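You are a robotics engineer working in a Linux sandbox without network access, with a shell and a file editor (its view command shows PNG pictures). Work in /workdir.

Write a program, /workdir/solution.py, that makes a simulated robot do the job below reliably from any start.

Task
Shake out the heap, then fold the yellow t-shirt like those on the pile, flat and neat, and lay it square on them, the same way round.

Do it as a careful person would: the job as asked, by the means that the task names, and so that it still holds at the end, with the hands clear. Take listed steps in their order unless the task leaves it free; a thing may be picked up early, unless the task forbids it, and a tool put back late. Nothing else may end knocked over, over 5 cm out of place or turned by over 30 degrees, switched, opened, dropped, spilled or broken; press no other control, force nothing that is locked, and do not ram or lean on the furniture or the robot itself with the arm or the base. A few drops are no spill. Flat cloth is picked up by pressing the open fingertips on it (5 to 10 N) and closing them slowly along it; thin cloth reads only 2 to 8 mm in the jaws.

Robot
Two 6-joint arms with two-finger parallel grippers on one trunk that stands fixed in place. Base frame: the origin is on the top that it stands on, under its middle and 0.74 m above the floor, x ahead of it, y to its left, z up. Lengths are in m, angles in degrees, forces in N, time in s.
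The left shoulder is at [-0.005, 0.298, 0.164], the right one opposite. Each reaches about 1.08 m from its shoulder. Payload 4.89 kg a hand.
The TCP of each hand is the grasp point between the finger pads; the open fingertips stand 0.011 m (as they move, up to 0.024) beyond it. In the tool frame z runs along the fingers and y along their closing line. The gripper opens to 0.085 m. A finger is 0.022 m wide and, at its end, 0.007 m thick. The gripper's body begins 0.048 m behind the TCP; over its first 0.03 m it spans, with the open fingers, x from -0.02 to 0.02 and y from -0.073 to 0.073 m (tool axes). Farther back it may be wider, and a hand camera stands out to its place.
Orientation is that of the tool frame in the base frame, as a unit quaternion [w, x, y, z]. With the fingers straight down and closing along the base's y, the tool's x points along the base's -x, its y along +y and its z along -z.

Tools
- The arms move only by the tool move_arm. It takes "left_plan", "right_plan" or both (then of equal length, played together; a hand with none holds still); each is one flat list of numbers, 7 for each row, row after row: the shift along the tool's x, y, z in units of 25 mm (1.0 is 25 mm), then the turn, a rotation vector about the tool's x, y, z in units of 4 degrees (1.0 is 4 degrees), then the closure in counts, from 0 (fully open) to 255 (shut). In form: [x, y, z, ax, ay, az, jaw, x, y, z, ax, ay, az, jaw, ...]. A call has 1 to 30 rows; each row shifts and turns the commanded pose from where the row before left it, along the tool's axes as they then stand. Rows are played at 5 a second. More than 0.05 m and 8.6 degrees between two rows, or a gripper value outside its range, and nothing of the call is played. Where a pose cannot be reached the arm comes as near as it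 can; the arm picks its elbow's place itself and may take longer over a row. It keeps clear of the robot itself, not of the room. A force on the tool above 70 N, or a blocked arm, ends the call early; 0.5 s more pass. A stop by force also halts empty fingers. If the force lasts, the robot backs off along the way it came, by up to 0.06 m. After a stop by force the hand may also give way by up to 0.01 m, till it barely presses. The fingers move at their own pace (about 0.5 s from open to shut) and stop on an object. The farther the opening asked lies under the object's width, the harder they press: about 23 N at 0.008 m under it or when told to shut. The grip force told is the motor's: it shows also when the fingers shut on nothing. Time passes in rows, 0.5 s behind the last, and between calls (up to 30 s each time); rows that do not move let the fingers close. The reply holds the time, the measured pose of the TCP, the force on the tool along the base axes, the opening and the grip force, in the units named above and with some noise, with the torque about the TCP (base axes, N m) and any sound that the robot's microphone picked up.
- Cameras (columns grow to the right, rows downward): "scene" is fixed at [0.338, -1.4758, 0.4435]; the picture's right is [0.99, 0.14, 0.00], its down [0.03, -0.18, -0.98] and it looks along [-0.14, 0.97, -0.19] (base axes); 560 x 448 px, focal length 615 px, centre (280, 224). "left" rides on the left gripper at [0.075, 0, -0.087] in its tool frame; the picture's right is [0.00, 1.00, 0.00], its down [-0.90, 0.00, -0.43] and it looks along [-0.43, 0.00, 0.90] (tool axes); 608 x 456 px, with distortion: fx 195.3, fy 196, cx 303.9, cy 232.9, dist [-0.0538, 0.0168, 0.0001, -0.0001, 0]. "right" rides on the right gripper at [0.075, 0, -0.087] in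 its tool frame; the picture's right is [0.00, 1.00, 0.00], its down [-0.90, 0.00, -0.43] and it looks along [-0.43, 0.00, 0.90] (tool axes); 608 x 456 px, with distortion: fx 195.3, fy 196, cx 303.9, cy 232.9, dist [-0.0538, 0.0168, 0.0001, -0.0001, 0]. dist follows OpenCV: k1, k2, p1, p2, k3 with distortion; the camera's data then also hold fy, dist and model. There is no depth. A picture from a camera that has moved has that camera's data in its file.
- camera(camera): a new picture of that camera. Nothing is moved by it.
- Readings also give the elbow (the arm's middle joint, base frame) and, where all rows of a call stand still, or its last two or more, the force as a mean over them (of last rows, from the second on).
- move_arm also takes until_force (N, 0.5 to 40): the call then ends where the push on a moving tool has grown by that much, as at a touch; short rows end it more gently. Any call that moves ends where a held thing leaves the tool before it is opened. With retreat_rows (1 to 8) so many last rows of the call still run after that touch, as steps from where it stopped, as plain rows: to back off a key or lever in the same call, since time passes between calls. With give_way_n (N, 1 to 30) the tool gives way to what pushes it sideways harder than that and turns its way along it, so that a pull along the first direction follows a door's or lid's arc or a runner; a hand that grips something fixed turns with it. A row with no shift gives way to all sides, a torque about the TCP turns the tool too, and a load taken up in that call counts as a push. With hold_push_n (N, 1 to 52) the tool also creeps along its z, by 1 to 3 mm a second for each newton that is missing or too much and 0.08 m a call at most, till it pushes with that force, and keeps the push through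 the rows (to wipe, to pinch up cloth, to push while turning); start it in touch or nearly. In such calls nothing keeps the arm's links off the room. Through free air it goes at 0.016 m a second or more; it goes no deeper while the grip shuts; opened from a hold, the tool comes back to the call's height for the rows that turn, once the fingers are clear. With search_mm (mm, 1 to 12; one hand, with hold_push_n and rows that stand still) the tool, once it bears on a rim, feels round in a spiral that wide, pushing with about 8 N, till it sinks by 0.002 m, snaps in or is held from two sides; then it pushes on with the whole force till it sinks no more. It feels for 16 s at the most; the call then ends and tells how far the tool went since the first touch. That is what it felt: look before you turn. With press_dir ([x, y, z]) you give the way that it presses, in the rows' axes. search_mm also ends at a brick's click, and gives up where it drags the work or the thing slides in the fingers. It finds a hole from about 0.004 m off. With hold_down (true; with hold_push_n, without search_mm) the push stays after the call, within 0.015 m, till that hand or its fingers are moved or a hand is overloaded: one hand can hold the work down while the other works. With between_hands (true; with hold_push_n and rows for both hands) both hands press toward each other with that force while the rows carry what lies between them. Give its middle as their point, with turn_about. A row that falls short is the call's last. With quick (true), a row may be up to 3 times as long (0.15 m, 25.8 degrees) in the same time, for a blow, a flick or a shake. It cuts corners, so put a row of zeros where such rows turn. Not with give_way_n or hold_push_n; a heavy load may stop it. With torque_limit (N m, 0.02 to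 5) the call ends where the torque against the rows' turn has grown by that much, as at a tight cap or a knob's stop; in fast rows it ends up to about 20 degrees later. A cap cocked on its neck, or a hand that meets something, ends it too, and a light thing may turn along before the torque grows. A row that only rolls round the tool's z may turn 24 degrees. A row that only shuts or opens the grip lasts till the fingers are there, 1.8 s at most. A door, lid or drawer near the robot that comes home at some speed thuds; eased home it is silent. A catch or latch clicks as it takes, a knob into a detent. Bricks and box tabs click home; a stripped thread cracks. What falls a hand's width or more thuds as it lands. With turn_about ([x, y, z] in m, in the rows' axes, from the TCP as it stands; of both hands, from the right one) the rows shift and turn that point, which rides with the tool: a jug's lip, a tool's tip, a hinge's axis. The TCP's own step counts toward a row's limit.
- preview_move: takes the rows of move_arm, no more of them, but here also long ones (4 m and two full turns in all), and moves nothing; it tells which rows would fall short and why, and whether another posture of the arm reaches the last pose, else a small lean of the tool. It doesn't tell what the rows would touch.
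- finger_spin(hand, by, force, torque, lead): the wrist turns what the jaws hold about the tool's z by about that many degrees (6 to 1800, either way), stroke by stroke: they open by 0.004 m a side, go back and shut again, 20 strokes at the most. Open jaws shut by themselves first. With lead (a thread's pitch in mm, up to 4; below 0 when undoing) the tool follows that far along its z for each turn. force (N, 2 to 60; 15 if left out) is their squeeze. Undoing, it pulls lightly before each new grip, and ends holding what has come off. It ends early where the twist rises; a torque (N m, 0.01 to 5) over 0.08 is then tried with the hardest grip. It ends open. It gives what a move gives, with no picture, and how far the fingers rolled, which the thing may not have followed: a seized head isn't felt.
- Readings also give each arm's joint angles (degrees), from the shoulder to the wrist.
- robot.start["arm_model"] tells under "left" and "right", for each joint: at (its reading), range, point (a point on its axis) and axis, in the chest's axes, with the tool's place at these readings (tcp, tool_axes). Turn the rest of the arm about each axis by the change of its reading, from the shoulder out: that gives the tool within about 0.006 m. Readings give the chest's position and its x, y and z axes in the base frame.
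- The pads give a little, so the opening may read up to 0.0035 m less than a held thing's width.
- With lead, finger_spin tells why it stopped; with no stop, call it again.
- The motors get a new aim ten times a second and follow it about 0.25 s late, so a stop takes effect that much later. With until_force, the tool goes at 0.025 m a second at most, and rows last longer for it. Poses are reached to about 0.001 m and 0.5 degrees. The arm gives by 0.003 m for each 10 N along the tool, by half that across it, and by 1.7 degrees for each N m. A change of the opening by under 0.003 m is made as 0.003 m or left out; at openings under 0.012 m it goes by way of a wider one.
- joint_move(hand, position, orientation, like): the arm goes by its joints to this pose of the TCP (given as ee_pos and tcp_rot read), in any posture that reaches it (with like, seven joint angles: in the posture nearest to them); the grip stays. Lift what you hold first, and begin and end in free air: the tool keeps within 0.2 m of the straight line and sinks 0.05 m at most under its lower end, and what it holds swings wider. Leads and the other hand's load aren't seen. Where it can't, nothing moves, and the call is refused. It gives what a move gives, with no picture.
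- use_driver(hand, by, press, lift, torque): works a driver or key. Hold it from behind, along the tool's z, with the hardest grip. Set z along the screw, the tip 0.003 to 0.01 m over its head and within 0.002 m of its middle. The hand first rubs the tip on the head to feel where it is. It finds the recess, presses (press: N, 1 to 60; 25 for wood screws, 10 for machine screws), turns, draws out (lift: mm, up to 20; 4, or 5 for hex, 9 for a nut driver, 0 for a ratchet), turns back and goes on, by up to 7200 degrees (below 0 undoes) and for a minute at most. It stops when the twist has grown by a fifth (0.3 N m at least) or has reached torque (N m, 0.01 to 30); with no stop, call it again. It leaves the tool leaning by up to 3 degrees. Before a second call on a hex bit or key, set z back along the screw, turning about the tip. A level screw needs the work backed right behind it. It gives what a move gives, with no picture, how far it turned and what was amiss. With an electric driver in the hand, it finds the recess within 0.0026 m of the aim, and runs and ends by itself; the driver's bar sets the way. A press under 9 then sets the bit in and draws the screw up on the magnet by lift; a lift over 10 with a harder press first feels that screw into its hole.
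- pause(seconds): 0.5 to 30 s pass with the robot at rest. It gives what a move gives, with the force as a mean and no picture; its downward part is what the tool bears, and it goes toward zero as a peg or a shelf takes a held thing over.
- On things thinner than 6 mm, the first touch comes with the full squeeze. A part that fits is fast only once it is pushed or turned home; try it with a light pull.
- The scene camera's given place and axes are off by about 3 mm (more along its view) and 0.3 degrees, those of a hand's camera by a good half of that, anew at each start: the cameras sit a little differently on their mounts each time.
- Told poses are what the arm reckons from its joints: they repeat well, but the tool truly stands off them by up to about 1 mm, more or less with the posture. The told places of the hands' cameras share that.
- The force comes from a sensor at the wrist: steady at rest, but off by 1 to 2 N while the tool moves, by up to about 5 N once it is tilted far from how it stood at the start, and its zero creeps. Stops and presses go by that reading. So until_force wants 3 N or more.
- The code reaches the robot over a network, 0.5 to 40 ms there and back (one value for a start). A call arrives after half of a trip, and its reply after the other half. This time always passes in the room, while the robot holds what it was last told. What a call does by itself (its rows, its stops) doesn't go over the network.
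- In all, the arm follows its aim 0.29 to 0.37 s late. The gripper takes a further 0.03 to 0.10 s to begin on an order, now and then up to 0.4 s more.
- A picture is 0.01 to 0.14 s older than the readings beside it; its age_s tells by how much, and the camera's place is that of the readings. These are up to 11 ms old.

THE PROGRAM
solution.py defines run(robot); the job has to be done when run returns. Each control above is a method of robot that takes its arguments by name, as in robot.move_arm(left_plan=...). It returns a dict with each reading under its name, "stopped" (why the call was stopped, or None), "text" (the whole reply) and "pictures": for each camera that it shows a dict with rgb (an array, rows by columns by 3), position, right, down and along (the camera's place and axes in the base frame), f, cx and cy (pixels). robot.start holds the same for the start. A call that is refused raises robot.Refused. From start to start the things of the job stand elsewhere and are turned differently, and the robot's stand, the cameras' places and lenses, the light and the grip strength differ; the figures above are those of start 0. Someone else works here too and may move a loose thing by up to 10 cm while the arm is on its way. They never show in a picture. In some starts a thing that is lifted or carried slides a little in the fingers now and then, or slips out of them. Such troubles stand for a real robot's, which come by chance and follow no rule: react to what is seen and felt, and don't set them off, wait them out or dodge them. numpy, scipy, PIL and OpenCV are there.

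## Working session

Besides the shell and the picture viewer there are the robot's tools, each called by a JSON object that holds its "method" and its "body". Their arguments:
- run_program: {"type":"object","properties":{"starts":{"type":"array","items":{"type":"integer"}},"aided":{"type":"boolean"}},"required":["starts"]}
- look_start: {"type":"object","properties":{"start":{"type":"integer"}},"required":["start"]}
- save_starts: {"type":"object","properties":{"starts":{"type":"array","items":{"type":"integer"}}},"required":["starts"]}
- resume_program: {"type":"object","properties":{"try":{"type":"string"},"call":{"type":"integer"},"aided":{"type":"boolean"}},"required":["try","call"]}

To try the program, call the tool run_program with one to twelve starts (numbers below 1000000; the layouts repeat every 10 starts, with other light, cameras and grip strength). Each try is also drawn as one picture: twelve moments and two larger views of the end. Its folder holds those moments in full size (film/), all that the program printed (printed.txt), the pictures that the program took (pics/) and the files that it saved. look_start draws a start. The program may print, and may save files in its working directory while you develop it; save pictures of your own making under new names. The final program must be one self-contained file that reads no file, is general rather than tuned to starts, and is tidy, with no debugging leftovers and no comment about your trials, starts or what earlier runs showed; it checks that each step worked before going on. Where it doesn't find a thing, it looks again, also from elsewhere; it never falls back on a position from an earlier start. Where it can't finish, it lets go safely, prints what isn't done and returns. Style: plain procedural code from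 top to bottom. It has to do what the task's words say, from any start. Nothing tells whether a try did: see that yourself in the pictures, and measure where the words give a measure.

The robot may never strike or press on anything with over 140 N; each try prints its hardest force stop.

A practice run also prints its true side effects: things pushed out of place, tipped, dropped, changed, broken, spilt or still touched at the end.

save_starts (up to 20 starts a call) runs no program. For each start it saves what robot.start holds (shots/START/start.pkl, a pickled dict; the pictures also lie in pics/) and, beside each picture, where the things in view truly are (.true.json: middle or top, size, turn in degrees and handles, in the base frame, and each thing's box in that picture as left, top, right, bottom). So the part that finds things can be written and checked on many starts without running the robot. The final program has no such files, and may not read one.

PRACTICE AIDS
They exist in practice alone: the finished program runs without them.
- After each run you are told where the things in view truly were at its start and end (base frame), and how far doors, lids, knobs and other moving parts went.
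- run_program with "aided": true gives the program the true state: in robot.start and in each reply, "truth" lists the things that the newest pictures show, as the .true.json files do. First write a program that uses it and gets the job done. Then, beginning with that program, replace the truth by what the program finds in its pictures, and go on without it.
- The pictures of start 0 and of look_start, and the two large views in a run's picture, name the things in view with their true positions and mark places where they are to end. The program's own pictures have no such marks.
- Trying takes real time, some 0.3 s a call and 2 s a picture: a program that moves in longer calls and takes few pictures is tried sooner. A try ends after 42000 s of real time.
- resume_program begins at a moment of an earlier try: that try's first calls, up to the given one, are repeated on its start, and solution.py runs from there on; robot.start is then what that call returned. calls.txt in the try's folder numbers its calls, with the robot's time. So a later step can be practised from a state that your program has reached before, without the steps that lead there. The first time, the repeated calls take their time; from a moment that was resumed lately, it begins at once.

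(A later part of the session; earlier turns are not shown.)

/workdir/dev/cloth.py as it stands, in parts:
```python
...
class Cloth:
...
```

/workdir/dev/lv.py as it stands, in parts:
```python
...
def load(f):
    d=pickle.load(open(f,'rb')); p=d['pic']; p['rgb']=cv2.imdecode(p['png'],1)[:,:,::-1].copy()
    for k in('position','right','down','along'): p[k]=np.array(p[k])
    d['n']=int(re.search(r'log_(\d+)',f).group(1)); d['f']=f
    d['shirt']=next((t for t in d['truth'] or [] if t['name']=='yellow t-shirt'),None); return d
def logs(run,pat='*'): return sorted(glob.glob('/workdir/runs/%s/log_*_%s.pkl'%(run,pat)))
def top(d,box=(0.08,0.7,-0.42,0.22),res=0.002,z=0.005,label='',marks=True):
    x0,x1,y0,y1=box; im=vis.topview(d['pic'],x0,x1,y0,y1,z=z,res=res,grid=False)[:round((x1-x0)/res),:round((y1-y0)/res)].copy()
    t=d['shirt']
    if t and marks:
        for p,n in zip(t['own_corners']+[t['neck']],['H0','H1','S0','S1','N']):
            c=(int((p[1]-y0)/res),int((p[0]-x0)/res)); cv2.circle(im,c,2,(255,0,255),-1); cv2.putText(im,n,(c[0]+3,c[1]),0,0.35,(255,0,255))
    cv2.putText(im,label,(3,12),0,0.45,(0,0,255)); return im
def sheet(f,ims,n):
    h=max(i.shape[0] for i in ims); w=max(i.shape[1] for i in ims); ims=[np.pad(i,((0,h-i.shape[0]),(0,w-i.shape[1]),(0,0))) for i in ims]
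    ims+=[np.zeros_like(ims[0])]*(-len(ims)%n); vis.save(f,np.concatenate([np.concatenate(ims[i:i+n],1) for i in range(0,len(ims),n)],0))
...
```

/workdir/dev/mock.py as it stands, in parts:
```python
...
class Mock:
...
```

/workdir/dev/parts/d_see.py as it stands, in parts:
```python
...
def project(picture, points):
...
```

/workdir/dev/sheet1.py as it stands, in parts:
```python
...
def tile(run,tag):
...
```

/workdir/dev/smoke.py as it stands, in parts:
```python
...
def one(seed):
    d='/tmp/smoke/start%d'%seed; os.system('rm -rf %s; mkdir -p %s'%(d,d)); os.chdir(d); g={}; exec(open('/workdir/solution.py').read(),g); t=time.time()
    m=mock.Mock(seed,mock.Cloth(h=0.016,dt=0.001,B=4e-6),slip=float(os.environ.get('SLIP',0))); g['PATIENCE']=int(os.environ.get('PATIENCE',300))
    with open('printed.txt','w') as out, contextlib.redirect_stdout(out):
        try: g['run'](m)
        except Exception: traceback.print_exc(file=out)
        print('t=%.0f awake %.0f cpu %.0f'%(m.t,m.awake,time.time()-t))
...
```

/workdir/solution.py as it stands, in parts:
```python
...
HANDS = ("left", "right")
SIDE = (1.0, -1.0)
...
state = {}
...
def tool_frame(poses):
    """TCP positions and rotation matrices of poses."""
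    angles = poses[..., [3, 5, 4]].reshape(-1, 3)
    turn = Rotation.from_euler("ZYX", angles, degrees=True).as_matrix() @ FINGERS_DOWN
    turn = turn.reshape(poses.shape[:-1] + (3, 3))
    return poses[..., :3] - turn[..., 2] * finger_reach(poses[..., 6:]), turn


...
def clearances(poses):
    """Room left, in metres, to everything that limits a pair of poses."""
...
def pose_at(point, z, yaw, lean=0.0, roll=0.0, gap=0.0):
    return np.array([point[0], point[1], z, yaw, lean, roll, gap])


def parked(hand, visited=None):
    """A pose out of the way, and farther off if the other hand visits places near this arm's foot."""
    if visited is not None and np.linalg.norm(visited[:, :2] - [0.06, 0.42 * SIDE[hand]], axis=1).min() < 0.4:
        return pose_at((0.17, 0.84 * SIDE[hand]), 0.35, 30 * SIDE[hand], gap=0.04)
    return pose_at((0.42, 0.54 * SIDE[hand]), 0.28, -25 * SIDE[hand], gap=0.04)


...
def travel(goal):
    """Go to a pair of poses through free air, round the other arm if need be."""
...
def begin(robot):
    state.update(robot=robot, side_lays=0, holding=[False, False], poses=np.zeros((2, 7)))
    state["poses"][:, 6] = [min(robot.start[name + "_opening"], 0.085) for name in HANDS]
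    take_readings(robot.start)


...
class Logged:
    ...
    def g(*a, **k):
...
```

View /tmp/a.png

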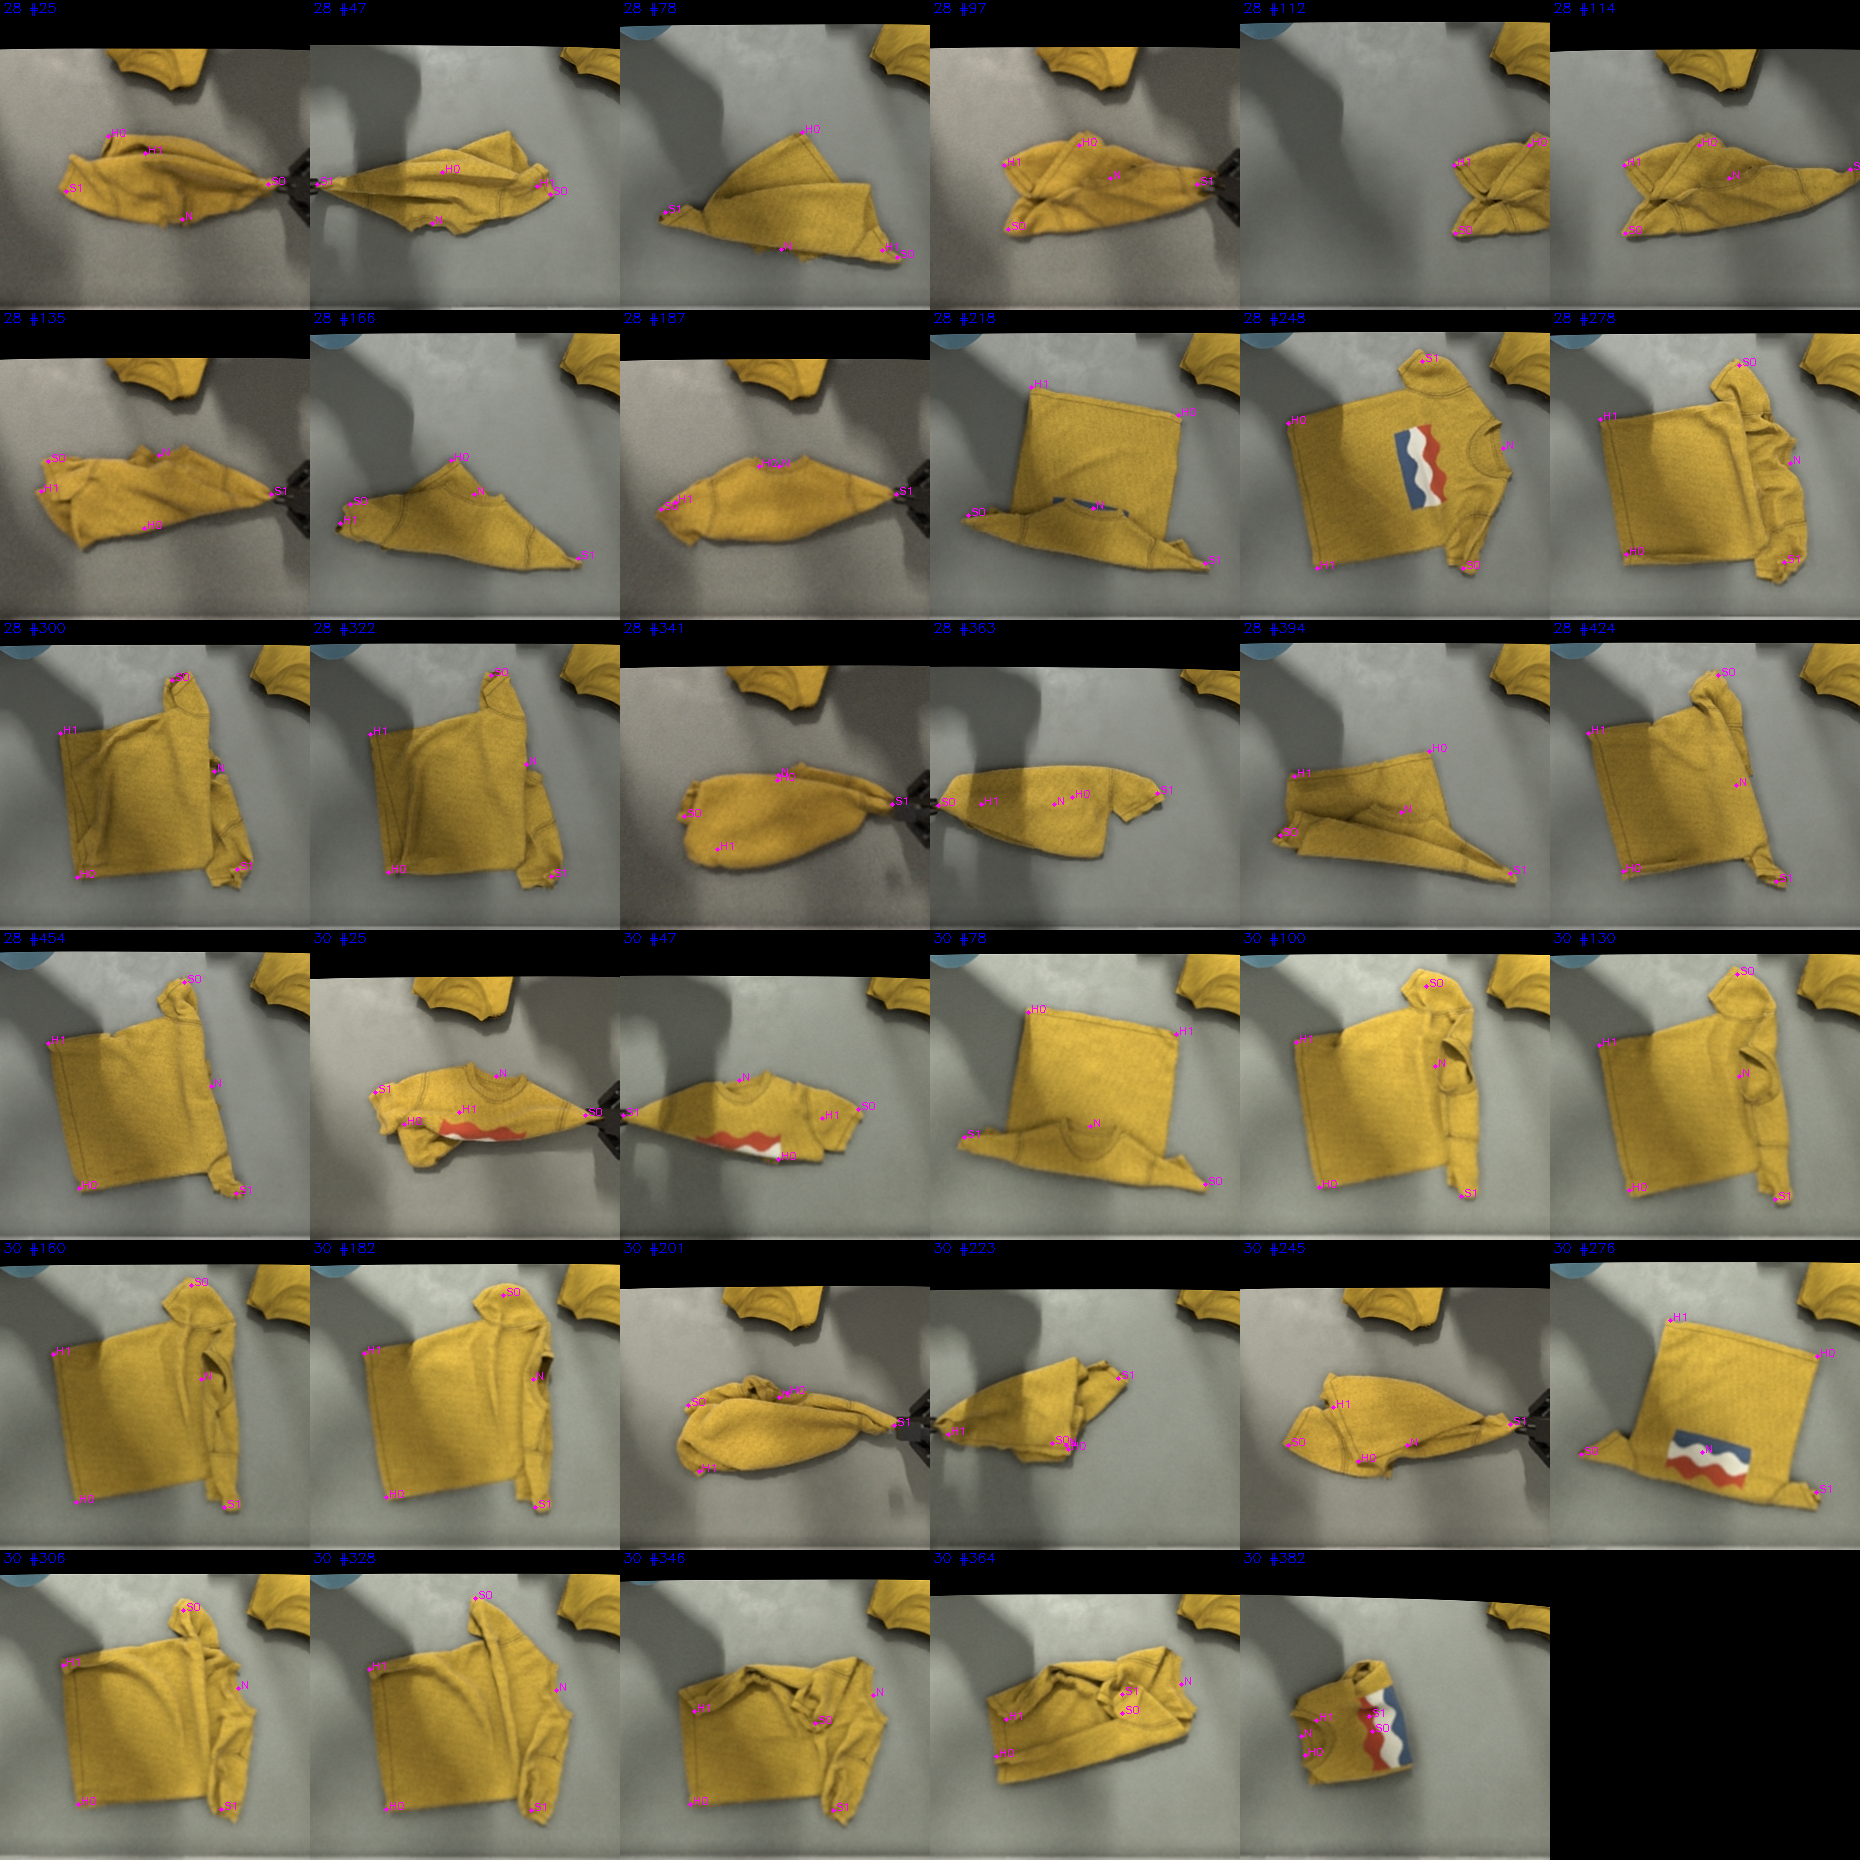

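```bash
cd /workdir/dev; cat > v2.py <<'EOF'
from lv import *
def crop(d,r=55):
    u=vis.project(d['pic'],d['shirt']['centre']); return cv2.resize(cv2.getRectSubPix(d['pic']['rgb'],(2*r,2*r),tuple(map(float,u))),(260,260),interpolation=cv2.INTER_CUBIC)
ims=[]
for k in (25,31,32,33,34,35):
    run='007_start%d'%k
    fs=[f for f in logs(run,'*') if 'draw_onto' in f or 'let_go' in f or 'end' in f]
    L=[load(f) for f in logs(run,'look_*')]
    pk=[d for d in L if d['pic']['position'][0]>0.3][-1]
    c=pk['shirt']['centre']
    ims.append(top(pk,(c[0]-0.15,c[0]+0.15,c[1]-0.15,c[1]+0.15),0.3/260,0.02,'%d top %.3f'%(k,pk['shirt']['top_z']),False))
    ims.append(crop(load([f for f in fs if 'draw_onto' in f and 'scene' in f][0])))
    d=load([f for f in fs if 'draw_onto' in f and 'right' in f][0]); ims.append(cv2.resize(d['pic']['rgb'][30:430,104:504],(260,260)))
    ims.append(crop(load([f for f in fs if 'scene' in f][-1])))
    d=load([f for f in fs if 'right' in f][-1]); c=d['pile']['centre']; ims.append(top(d,(c[0]-0.15,c[0]+0.15,c[1]-0.15,c[1]+0.15),0.3/260,0.062,'top %.3f'%d['shirt']['top_z'],False))
sheet('/tmp/c.png',ims,5)
EOF
python v2.py && echo ok
```

```text
ok
```

View /tmp/c.png

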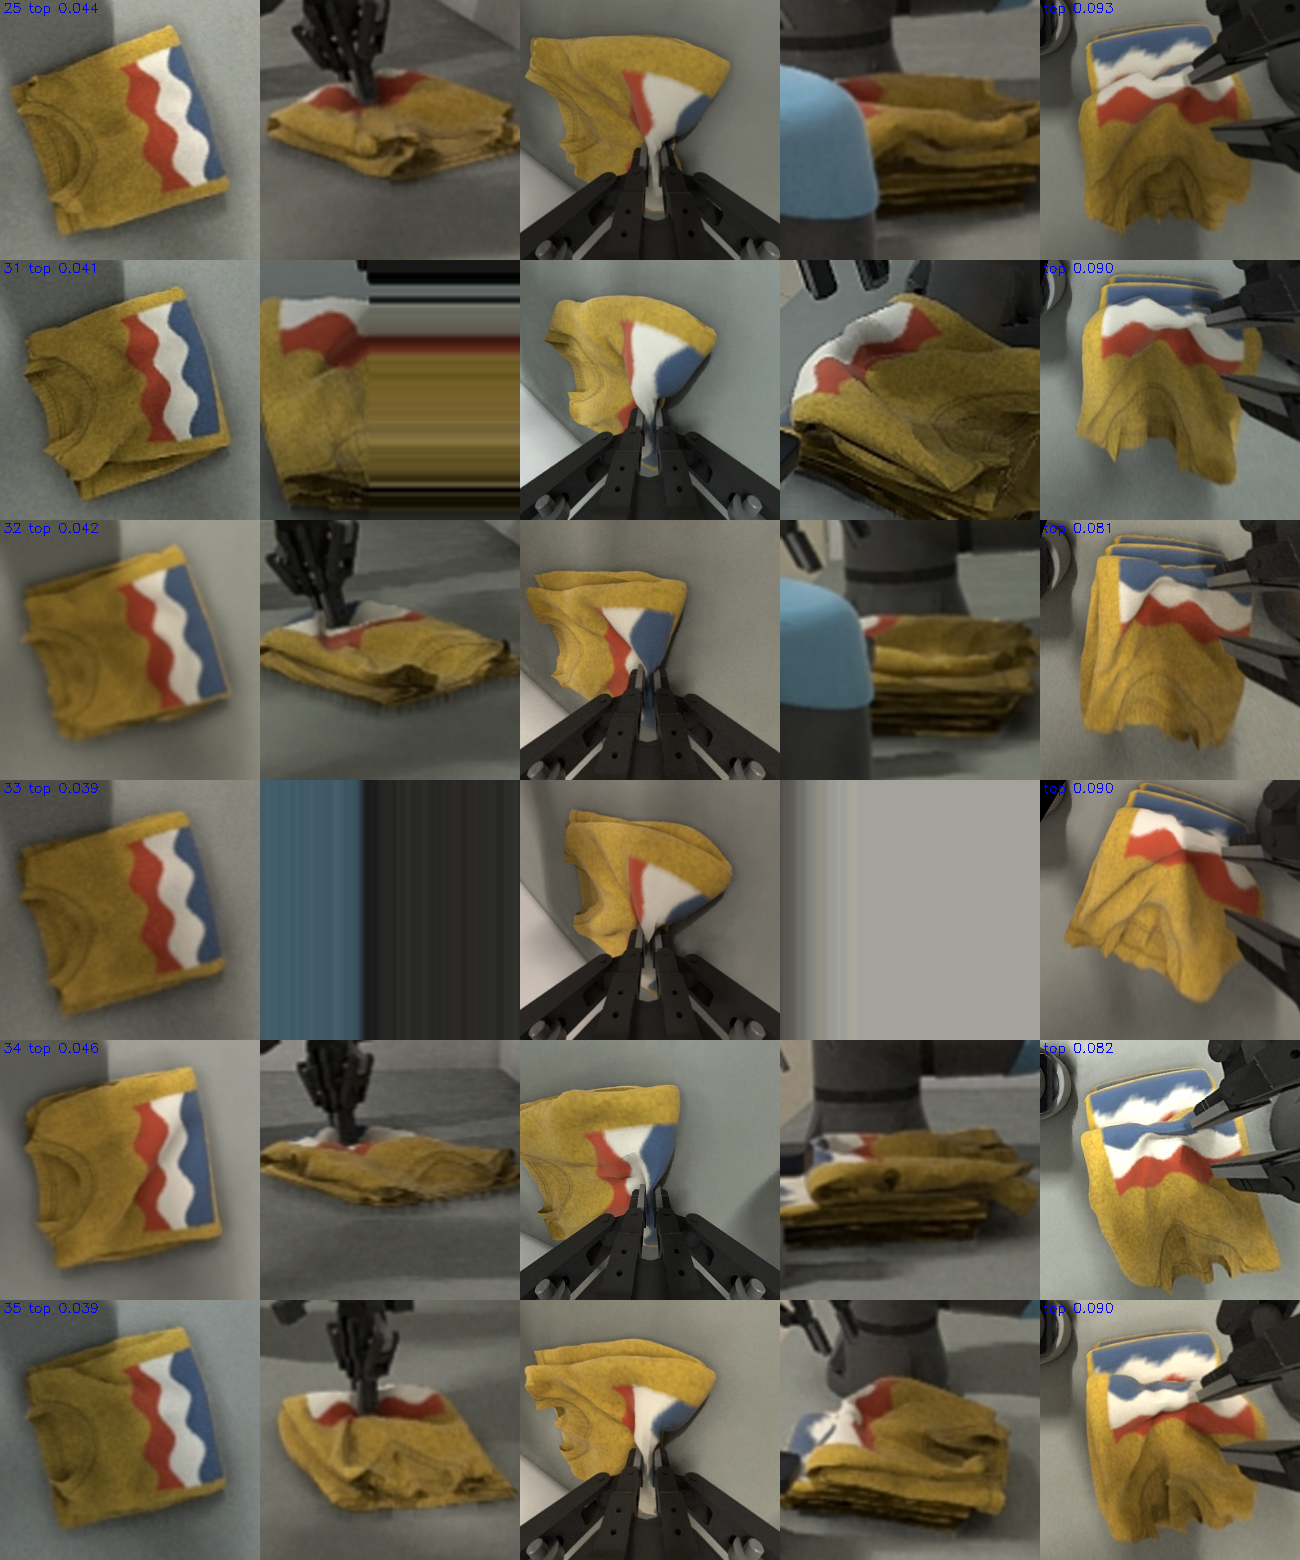

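```bash
cd /workdir/dev; cat > v3.py <<'EOF'
from lv import *
import os
for k in (25,27,28,30,31,32,33,34,35):
    run='007_start%d'%k; print(k, load(logs(run,'*scene')[0])['pic']['position'].round(2))
    fs=logs(run,'*')
    for i,f in enumerate(fs):
        if 'lift_and_shake_scene' in f:
            d=load(f)
            if 'lay_sideways' not in d['where']: continue
            t=d['shirt'] or load(fs[i+1])['shirt']; P=np.array(t['own_corners']+[t['neck']])
            L,R=d['poses'][0,:3],d['poses'][1,:3]; e=(L-R)*[1,1,0]; e/=np.linalg.norm(e); n=np.cross(e,[0,0,1])
            Q=np.stack([(P-L)@e,(P-L)@n,P[:,2]-L[2]],1)
            if Q[0,2]<Q[1,2]: Q=Q[[1,0,2,3,4]]
            if Q[2,2]<Q[3,2]: Q=Q[[0,1,3,2,4]]
            nxt=load([g for g in fs[i:] if 'look' in g][0])['shirt']
            print('   #%d'%d['n'],'span %.3f'%np.linalg.norm(L-R),' '.join('%s[%4.0f %4.0f %4.0f]'%(nm,*(q*1000)) for nm,q in zip(['Hn','Hf','Sn','Sf','N'],Q)),'-> open',nxt['lies_open'],'top',nxt['top_z'])
EOF
python v3.py
```

```text
25 [ 0.14 -1.04  0.36]
   #140 span 0.314 Hn[ -45 -166  447] Hf[ -56 -162  140] Sn[ 197   -1  529] Sf[ 195  -23   49] N[ 199   30  282] -> open 0.77 top 0.035
   #170 span 0.300 Hn[-301  -10  -92] Hf[-269  -18 -362] Sn[   3   -0   -6] Sf[ -43   12 -440] N[  49  -17 -229] -> open 0.8 top 0.037
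   #200 span 0.300 Hn[-299    0  -61] Hf[-291  -27 -349] Sn[  12   -1    6] Sf[ -48  -23 -444] N[  35   -3 -241] -> open 0.81 top 0.037
   #222 span 0.311 Hn[-422 -353  453] Hf[-450 -365  175] Sn[-135 -487  544] Sf[-176 -467   54] N[-126 -534  282] -> open 0.94 top 0.024
27 [ 0.56 -0.92  0.51]
   #190 span 0.301 Hn[-280    0  -81] Hf[-262  -29 -377] Sn[   6    2   -6] Sf[ -12   24 -461] N[  41   23 -243] -> open 0.74 top 0.036
   #212 span 0.290 Hn[-399 -342  460] Hf[-444 -364  176] Sn[-137 -472  530] Sf[-170 -442   47] N[ -77 -464  280] -> open 0.9 top 0.028
   #242 span 0.300 Hn[-297   -2  -74] Hf[-319   -4 -349] Sn[  12    2   -1] Sf[ -25   15 -477] N[  69   38 -243] -> open 0.92 top 0.027
28 [ 0.54 -1.34  0.55]
   #236 span 0.300 Hn[-303    9  -92] Hf[-300   10 -367] Sn[ -12   -2   -2] Sf[  -4   34 -474] N[  54  -57 -239] -> open 0.91 top 0.03
   #266 span 0.300 Hn[-302   -3  -86] Hf[-298   -1 -377] Sn[  10   -3   -8] Sf[ -22   48 -456] N[  64   -3 -240] -> open 0.83 top 0.036
   #288 span 0.290 Hn[-412 -326  460] Hf[-404 -344  173] Sn[-148 -476  519] Sf[-208 -473   78] N[-125 -509  283] -> open 0.73 top 0.035
   #310 span 0.297 Hn[-407 -330  442] Hf[-403 -354  181] Sn[-124 -469  532] Sf[-189 -506   83] N[-115 -492  283] -> open 0.74 top 0.032
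   #412 span 0.300 Hn[-308  -12  -93] Hf[-326  -18 -364] Sn[ -12   -4    5] Sf[ -57   23 -471] N[  19   18 -237] -> open 0.68 top 0.033
   #442 span 0.300 Hn[-305   -3  -74] Hf[-309  -28 -357] Sn[  10    2    3] Sf[ -34  -20 -455] N[  -6   56 -222] -> open 0.7 top 0.042
30 [-0.01 -1.43  0.4 ]
   #88 span 0.292 Hn[-262  103  442] Hf[-265   91  152] Sn[-459  -77  524] Sf[-465  -97   48] N[-520  -38  277] -> open 0.8 top 0.039
   #118 span 0.301 Hn[-300   -2  -86] Hf[-288   -8 -356] Sn[ -17   -4   12] Sf[ -15    7 -468] N[ -14  -68 -240] -> open 0.81 top 0.035
   #148 span 0.301 Hn[-305   -3  -79] Hf[-285    7 -380] Sn[ -12   -3    7] Sf[   2   15 -473] N[  29  -59 -246] -> open 0.82 top 0.041
   #170 span 0.293 Hn[-410 -348  447] Hf[-396 -353  150] Sn[-157 -469  535] Sf[-129 -467   59] N[-127 -547  288] -> open 0.82 top 0.056
   #294 span 0.299 Hn[-295   -1  -82] Hf[-273  -19 -382] Sn[ -19  -18  -12] Sf[ -14   33 -468] N[  55  -18 -253] -> open 0.79 top 0.038
   #316 span 0.290 Hn[-420 -334  466] Hf[-418 -370  160] Sn[-174 -470  526] Sf[-171 -462   71] N[ -98 -521  289] -> open 0.82 top 0.039
31 [ 0.42 -0.71  0.69]
   #96 span 0.298 Hn[-284   -6 -101] Hf[-267    2 -360] Sn[  -1    0   -9] Sf[-102   34 -414] N[ -16   10 -178] -> open 0.53 top 0.038
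   #212 span 0.314 Hn[-243  132  435] Hf[-256  178  159] Sn[-489  -68  528] Sf[-483  -18   39] N[-523 -119  276] -> open 0.97 top 0.02
32 [ 0.2  -1.14  0.36]
   #74 span 0.301 Hn[-297   -2  -84] Hf[-294  -20 -315] Sn[  12    2   -0] Sf[ -48    7 -462] N[  36   48 -232] -> open 0.82 top 0.033
   #96 span 0.293 Hn[-391 -352  435] Hf[-388 -371  222] Sn[-109 -463  529] Sf[-136 -460   79] N[ -49 -460  317] -> open 0.9 top 0.031
33 [0.47 0.41 0.44]
   #110 span 0.315 Hn[ 135 -352  433] Hf[ 105 -420  208] Sn[ 190  -87  535] Sf[ 200 -145   50] N[ 201  -27  283] -> open 0.9 top 0.037
   #132 span 0.318 Hn[-221  -79  465] Hf[-238  -81  168] Sn[  67   40  537] Sf[  37   31   50] N[ 114   86  287] -> open 0.92 top 0.028
34 [ 0.29 -1.16  0.33]
   #110 span 0.309 Hn[-245  134  444] Hf[-254  151  155] Sn[-471  -77  525] Sf[-507  -18   51] N[-499 -128  284] -> open 0.95 top 0.024
35 [ 0.43 -1.15  0.79]
   #88 span 0.291 Hn[-260  142  442] Hf[-254  152  170] Sn[-481  -62  522] Sf[-497   14   51] N[-531  -88  278] -> open 0.94 top 0.019
```

```bash
cd /workdir/dev; cat cloth.py | head -330
```

```text
"""Offline XPBD t-shirt."""
import numpy as np, cv2
from scipy.spatial import Delaunay
from jit import Jit, aligned
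HALF=dict(neck=(0.052,0.0),sh=(0.135,0.038),st=(0.243,0.11),sb=(0.19,0.187),ap=(0.158,0.178),hem=(0.157,0.415))
def seg(a,b,h):
    a,b=np.array(a),np.array(b); n=max(1,int(round(np.linalg.norm(b-a)/h))); return [a+(b-a)*i/n for i in range(n)]
def inside(poly,P):
    c=(np.array(poly)*1000).astype(np.float32); return np.array([cv2.pointPolygonTest(c,(float(p[0]*1000),float(p[1]*1000)),True)/1000 for p in P])
def mesh(h,T=HALF):
    m=lambda p:(-p[0],p[1]); V=[];F=[];side=[];idx={};bd=set()
    nx=int(round(2*T['hem'][0]/h)); hx=2*T['hem'][0]/nx; ny=int(round((T['hem'][1]-T['ap'][1])/h)); hy=(T['hem'][1]-T['ap'][1])/ny
    for sd,depth in((1,0.055),(-1,0.018)):
        ks=['neck','sh','st','sb','ap','hem']; ring=[T[k] for k in ks]+[m(T[k]) for k in ks[::-1]]; B=[];sew=[]
        for i in range(11):
            s=seg(ring[i],ring[i+1],h); op=i in(2,5,8); B+=s; sew+=[True]+[not op]*(len(s)-1)
        t=np.linspace(0,np.pi,200); arc=np.c_[-T['neck'][0]*np.cos(t),depth*np.sin(t)**1.2]; L=np.r_[0,np.cumsum(np.linalg.norm(np.diff(arc,axis=0),axis=1))]
        n=int(round(L[-1]/h)); B+=[arc[np.searchsorted(L,L[-1]*i/n)] for i in range(n)]; sew+=[True]+[False]*(n-1)
        G=np.array([(-T['hem'][0]+i*hx,T['hem'][1]-j*hy) for i in range(-12,nx+13) for j in range(60)]); G=G[inside(B,G)>0.5*h]
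        P=np.r_[np.array(B),G]; jit=np.random.RandomState(sd+5).randn(*P.shape)*1e-6
        tri=Delaunay(P+jit).simplices; tri=tri[inside(B,P[tri].mean(1))>0.001]
        a=np.cross(np.c_[P[tri[:,1]]-P[tri[:,0]],np.zeros(len(tri))],np.c_[P[tri[:,2]]-P[tri[:,0]],np.zeros(len(tri))])[:,2]
        tri=np.where((a*sd<0)[:,None],tri[:,::-1],tri); ids=[]
        for i,p in enumerate(P):
            s=i<len(B) and sew[i]; key=(i,) if s else (sd,i)
            if key not in idx: idx[key]=len(V); V.append((p[0],p[1],0 if s else sd))
            ids.append(idx[key])
        ids=np.array(ids); F+=list(ids[tri]); side+=[sd]*len(tri)
        for i in range(len(B)): bd.add(tuple(sorted((ids[i],ids[(i+1)%len(B)]))))
    return np.array(V),np.array(F),np.array(side),bd
SRC='''
def zero():
    g_broads=0
    g_narrows=0
    g_since=0
    g_np=0
    g_age=0
    g_shift=0.0
    g_worst=0.0

def broad():
    vm=0.0
    for i in range(N):
        vm+=V[i]
    vm=vm/N
    for i in range(N):
        XB[i]=X[i]
        DV[i]=(V[i]-vm)*HOR
    g_age=0
    for i in range(HS):
        HEAD[i]=-1
    g_nee=0
    for e in range(NE):
        a=EA[e]
        b=EB[e]
        p=X[a]
        q=X[b]
        dv=(DV[a]+DV[b])*0.5
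        lo=min(p,q)+min(dv,0.0)
        hi=max(p,q)+max(dv,0.0)
        LO[e]=lo
        HI[e]=hi
        ED[e]=dv
        u=q-p
        uu=1.0/dot(u,u)
        EI[e]=uu
        c=(lo+hi)*0.5*ICELL
        ix=int(c.x)
        iy=int(c.y)
        iz=int(c.z)
        for dx in range(ix-1,ix+2):
            for dy in range(iy-1,iy+2):
                for dz in range(iz-1,iz+2):
                    f=HEAD[(dx&31)*1024+(dy&31)*32+(dz&31)]
                    while f>=0:
                        t=max(max(lo-HI[f],LO[f]-hi),0.0)
                        if dot(t,t)<RB2:
                            c1=EA[f]
                            d1=EB[f]
                            if c1!=a and c1!=b and d1!=a and d1!=b:
                                if g_nee<MAXP:
                                    EE1[g_nee]=e
                                    EE2[g_nee]=f
                                    g_nee+=1
                        f=NEXT[f]
        k=(ix&31)*1024+(iy&31)*32+(iz&31)
        NEXT[e]=HEAD[k]
        HEAD[k]=e
    n=0
    for k in range(g_nee):
        e=EE1[k]
        f=EE2[k]
        u=X[EB[e]]-X[EA[e]]
        v=X[EB[f]]-X[EA[f]]
        dv=(ED[e]-ED[f])*0.5
        w=X[EA[e]]-X[EA[f]]+dv
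        uv=dot(u,v)
        ar=uv*EI[f]
        br=dot(v,w)*EI[f]
        sa=uv*EI[e]
        sb=dot(u,w)*EI[e]
        s=min(max((sa*br-sb)/(1.0001-sa*ar),0.0),1.0)
        r=min(max(ar*s+br,0.0),1.0)
        t=w+u*min(max(sa*r-sb,0.0),1.0)-v*r
        r=RB+sqrt(dot(dv,dv))
        EE1[n]=e
        EE2[n]=f
        n+=int(min(max((r*r-dot(t,t))*1e12,0.0),1.0))
    g_nee=n
    for i in range(HS):
        HEAD[i]=-1
    for i in range(N):
        c=(X[i]+DV[i]*0.5)*ICELL
        k=(int(c.x)&31)*1024+(int(c.y)&31)*32+(int(c.z)&31)
        NEXT[i]=HEAD[k]
        HEAD[k]=i
    g_nvt=0
    for e in range(NT):
        a=TA[e]
        b=TB[e]
        c1=TC[e]
        dv=(DV[a]+DV[b]+DV[c1])*0.3333
        lo=min(min(X[a],X[b]),X[c1])+min(dv,0.0)
        hi=max(max(X[a],X[b]),X[c1])+max(dv,0.0)
        u=cross(X[b]-X[a],X[c1]-X[a])
        u=u*rsqrt(dot(u,u)+1e-20)
        c=(lo-RB)*ICELL
        t=(hi+RB)*ICELL
        for dx in range(int(c.x),int(t.x)+1):
            for dy in range(int(c.y),int(t.y)+1):
                for dz in range(int(c.z),int(t.z)+1):
                    f=HEAD[(dx&31)*1024+(dy&31)*32+(dz&31)]
                    while f>=0:
                        w=max(max(lo-X[f]-max(DV[f],0.0),X[f]+min(DV[f],0.0)-hi),0.0)
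                        if dot(w,w)<RB2 and f!=a and f!=b and f!=c1 and abs(dot(u,X[f]-X[a]))<RB+abs(dot(u,DV[f]-dv)) and g_nvt<MAXP:
                            VT1[g_nvt]=f
                            VT2[g_nvt]=e
                            g_nvt+=1
                        f=NEXT[f]
    g_broads+=1

def narrow():
    for i in range(N):
        XN[i]=X[i]
        VN[i]=0.0
    for e in range(NT):
        p=X[TA[e]]
        u=X[TB[e]]-p
        v=X[TC[e]]-p
        n=cross(u,v)
        l=1.0/(dot(n,n)+1e-16)
        G1[e]=cross(v,n)*l
        G2[e]=cross(n,u)*l
        n=n*sqrt(l)
        TN[e]=n
        VN[TA[e]]=n
        VN[TB[e]]=n
        VN[TC[e]]=n
    g_nc=0
    for k in range(g_nvt):
        i=VT1[k]
        e=VT2[k]
        w=X[i]-X[TA[e]]
        n=TN[e]
        d=dot(w,n)
        if abs(d)<RN:
            s=dot(w,G1[e])
            r=dot(w,G2[e])
            if min(min(s,r),1.0-s-r)>-0.08 and g_nc<MAXC:
                if d<0.0:
                    n=-n
                q=1.0-s-r
                w=R0[i]-R0[TA[e]]*q-R0[TB[e]]*s-R0[TC[e]]*r
                C0[g_nc]=i
                C1[g_nc]=TA[e]
                C2[g_nc]=TB[e]
                C3[g_nc]=TC[e]
                CW[g_nc*4]=1.0
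                CW[g_nc*4+1]=-q
                CW[g_nc*4+2]=-s
                CW[g_nc*4+3]=-r
                CN[g_nc]=n
                CD[g_nc]=min(D,sqrt(dot(w,w)))
                CI[g_nc]=1.0/(1.0+q*q+s*s+r*r)
                g_nc+=1
    for k in range(g_nee):
        a=EA[EE1[k]]
        b=EB[EE1[k]]
        c=EA[EE2[k]]
        e=EB[EE2[k]]
        u=X[b]-X[a]
        v=X[e]-X[c]
        w=X[a]-X[c]
        n=cross(u,v)
        l=dot(n,n)
        d=dot(w,n)
        if d*d<RN2*l and l>PAR:
            l=1.0/l
            w=cross(n,w)*l
            s=-dot(v,w)
            r=-dot(u,w)
            if min(min(s,r),min(1.0-s,1.0-r))>0.0 and g_nc<MAXC:
                n=n*sqrt(l)
                if d<0.0:
                    n=-n
                w=R0[a]*(1.0-s)+R0[b]*s-R0[c]*(1.0-r)-R0[e]*r
                C0[g_nc]=a
                C1[g_nc]=b
                C2[g_nc]=c
                C3[g_nc]=e
                CW[g_nc*4]=1.0-s
                CW[g_nc*4+1]=s
                CW[g_nc*4+2]=r-1.0
                CW[g_nc*4+3]=-r
                CN[g_nc]=n
                CD[g_nc]=min(D,sqrt(dot(w,w)))
                CI[g_nc]=1.0/(2.0-2.0*s*(1.0-s)-2.0*r*(1.0-r))
                g_nc+=1
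    g_narrows+=1

def contacts(frac:float,mu:float):
    g_worst=0.0
    for k in range(g_nc):
        a=C0[k]
        b=C1[k]
        c=C2[k]
        e=C3[k]
        w=CW4[k]
        w0=w.x
        w1=w.y
        w2=w.z
        w3=w.w
        r=X[a]*w0+X[b]*w1+X[c]*w2+X[e]*w3
        n=CN[k]
        d=CD[k]*frac-dot(r,n)
        if d>0.0:
            g_worst=max(g_worst,d-CD[k]*(frac-0.5))
            t=r-(P[a]*w0+P[b]*w1+P[c]*w2+P[e]*w3)
            t=t-n*dot(t,n)
            t=(n*d-t*min(1.0,mu*d*rsqrt(dot(t,t)+1e-20)))*CI[k]
            X[a]+=t*w0
            X[b]+=t*w1
            X[c]+=t*w2
            X[e]+=t*w3

def ground():
    for i in range(N):
        p=X[i]
        if p.z<0.06:
            d=HD-p.z
            n=UP[0]
            mu=MUT
            w=p-BOX[0]
            q=vec(dot(w,BOX[1]),dot(w,BOX[2]),w.z)
            q=q-min(max(q,-BOX[3]),BOX[3])
            l=dot(q,q)
            if l<BR2:
                l=sqrt(l)+1e-9
                if BR-l>d:
                    d=BR-l
                    n=(BOX[1]*q.x+BOX[2]*q.y+n*q.z)/l
                    mu=MUP
            if d>0.0:
                t=p-P[i]
                t=t-n*dot(t,n)
                X[i]=p+n*d-t*min(1.0,mu*d*rsqrt(dot(t,t)+1e-20))
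        if p.x>0.698:
            X[i]=X[i]-vec(p.x-0.698,0.0,0.0)

def pins(f:float):
    for k in range(g_np):
        w=PW[k]
        a=PA[k]
        b=PB[k]
        c=PC[k]
        d=(PT0[k]+(PT1[k]-PT0[k])*f-X[a]*w.x-X[b]*w.y-X[c]*w.z)
        d=d*min(1.0,PINMAX*rsqrt(dot(d,d)+1e-20))/dot(w,w)
        X[a]+=d*w.x
        X[b]+=d*w.y
        X[c]+=d*w.z
        PF[k]+=d

def frame(steps:int,npin:int,force:int):
    g_np=npin
    if force>0:
        g_broads=0
        g_narrows=0
        broad()
        narrow()
    for k in range(npin):
        PF[k]=0.0
    for it in range(steps):
        for i in range(N):
            v=V[i]
            d=dot(v,VN[i])
            v=v*DAMP-VN[i]*(d*(DRAG1+DRAG2*abs(d)))+ACC[i]
            v=v*min(1.0,VMAX*rsqrt(dot(v,v)+1e-20))
            P[i]=X[i]
            X[i]+=v
        pins((it+1.0)/steps)
        for k in range(NB):
            a=B0[k]
            b=B1[k]
            c=B2[k]
            e=B3[k]
            w=BK[k]
            w0=w.x
            w1=w.y
            w2=w.z
            w3=w.w
            d=X[a]*w0+X[b]*w1+X[c]*w2+X[e]*w3
            d=(d+(d-P[a]*w0-P[b]*w1-P[c]*w2-P[e]*w3)*BDAMP)*BS[k]
            X[a]-=d*w0
            X[b]-=d*w1
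            X[c]-=d*w2
            X[e]-=d*w3
        for k in range(NE):
            a=EA[k]
            b=EB[k]
            v=X[b]-X[a]
            d=1.0-EL[k]/sqrt(dot(v,v)+1e-12)
            v=v*(max(d,0.0)*EK[k]+min(d,0.0)*KCOMP+0.15*(max(d-0.1,0.0)+max(min(d+0.1,0.0),-0.5)))
            X[a]+=v
            X[b]-=v
        pins((it+1.0)/steps)
        for e in range(REPS):
            for k in range(NS):
                a=SA[k]
                b=SB[k]
                v=X[b]-X[a]
```

```bash
cd /workdir/dev; cat > z_probe.py <<'EOF'


# ================================================================ practice: where the arms may go (preview only)
import os, pickle, time
def rows_for(path, hands):
    plans = {}
    for hand in hands:
        place, turn = tool_frame(state['poses'][hand]); numbers = []
        for goal, goal_turn, gap in zip(*tool_frame(path[:, hand]), path[:, hand, 6]):
            numbers += [*(turn.T @ (goal - place) / 0.025).tolist(), *(Rotation.from_matrix(turn.T @ goal_turn).as_rotvec(degrees=True) / 4).tolist(), int(round(255 * (1 - gap / 0.085)))]
            place, turn = goal, goal_turn
        plans[HANDS[hand] + '_plan'] = numbers
    return plans
def run(robot):
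    begin(robot); number = int(os.getcwd().split('start')[-1]); k = number % 6; rng = np.random.default_rng(number)
    far = [pose_at((0.17, 0.84 * s), 0.35, 30 * s, gap=0.04) for s in SIDE]
    P = lambda x, y, yaw: pose_at((x, y), 0.2, yaw, gap=0.02)
    home, boxes = [([far[0], P(0.25, 0.15, 80)], {1: ((-0.05, 0.05, 0.04, 0, -45, -45), (0.25, 0.32, 0.3, 180, 45, 45))}),
                   ([far[0], P(0.25, 0.15, 0)], {1: ((-0.05, 0.05, 0.04, -100, -45, -45), (0.2, 0.32, 0.15, 110, 45, 45))}),
                   ([P(0.25, -0.15, -70), far[1]], {0: ((0.0, -0.33, 0.0, -170, -30, -30), (0.25, -0.05, 0.2, 30, 30, 30))}),
                   ([P(0.3, 0.15, -40), parked(1)], {0: ((-0.02, 0.05, 0.04, -170, -55, -55), (0.3, 0.35, 0.3, 80, 55, 55))}),
                   ([parked(0), P(0.3, -0.15, 40)], {1: ((0.0, -0.35, 0.0, -80, -45, -45), (0.3, -0.05, 0.2, 170, 45, 45))}),
                   ([P(0.38, 0.32, -60), P(0.38, 0.02, 60)], {0: ((0.05, 0.1, 0.04, -130, -50, -50), (0.45, 0.35, 0.2, 30, 50, 50)), 1: ((0.0, 0.0, 0.04, -30, -50, -50), (0.45, 0.25, 0.2, 130, 50, 50))})][k]
    travel(np.array(home)); here = state['poses'].copy(); data = []; t0 = time.time()
    while time.time() - t0 < 600:
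        A = np.tile(here, (200, 1, 1))
        for hand, (lo, hi) in boxes.items(): A[:, hand, :6] = rng.uniform(lo, hi, (200, 6))
        room = clearances(A).min(-1)
        for a in A[(room > 0.025) & (room < 0.07)][:8]:
            way = np.linspace(here, a, 7)[1:]
            if clearances(way).min() < 0.025: continue
            B = np.tile(a, (12, 1, 1))
            for hand in boxes: B[:, hand, :6] += rng.normal(size=(12, 6)) * [0.05, 0.05, 0.025, 15, 12, 12]
            B[:, :, 2] = np.maximum(B[:, :, 2], 0); b = B[np.argsort(clearances(B).min(-1))[rng.integers(3)]]
            path = np.concatenate([way, np.linspace(a, b, 21)[1:]])
            try: text = robot.preview_move(**rows_for(path, list(boxes)))['text']
            except robot.Refused as e: text = 'REFUSED %s' % e
            data.append((path, text))
            if len(data) < 6: print(time.time() - t0, text)
    pickle.dump(data, open('probe.pkl', 'wb')); print(len(data))
EOF
cat parts/[a-c]_*.py z_probe.py > ../solution.py
mkdir -p /tmp/pr/start{0,1,2,3,4,5}; cat > /tmp/pr/t.py <<'EOF'
import sys,os; sys.path.insert(0,'/workdir/dev'); import mock
for k in range(6):
    os.chdir('/tmp/pr/start%d'%k); g={}; exec(open('/workdir/solution.py').read().replace('< 600','< 2').replace('< 6:','< 0:'),g)
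    m=mock.Mock(0,mock.Cloth(h=0.03,dt=0.001,B=4e-6)); m.preview_move=lambda **k:{'text':'x'}; g['run'](m)
EOF
python /tmp/pr/t.py
```

```text
111
110
123
116
113
88
```

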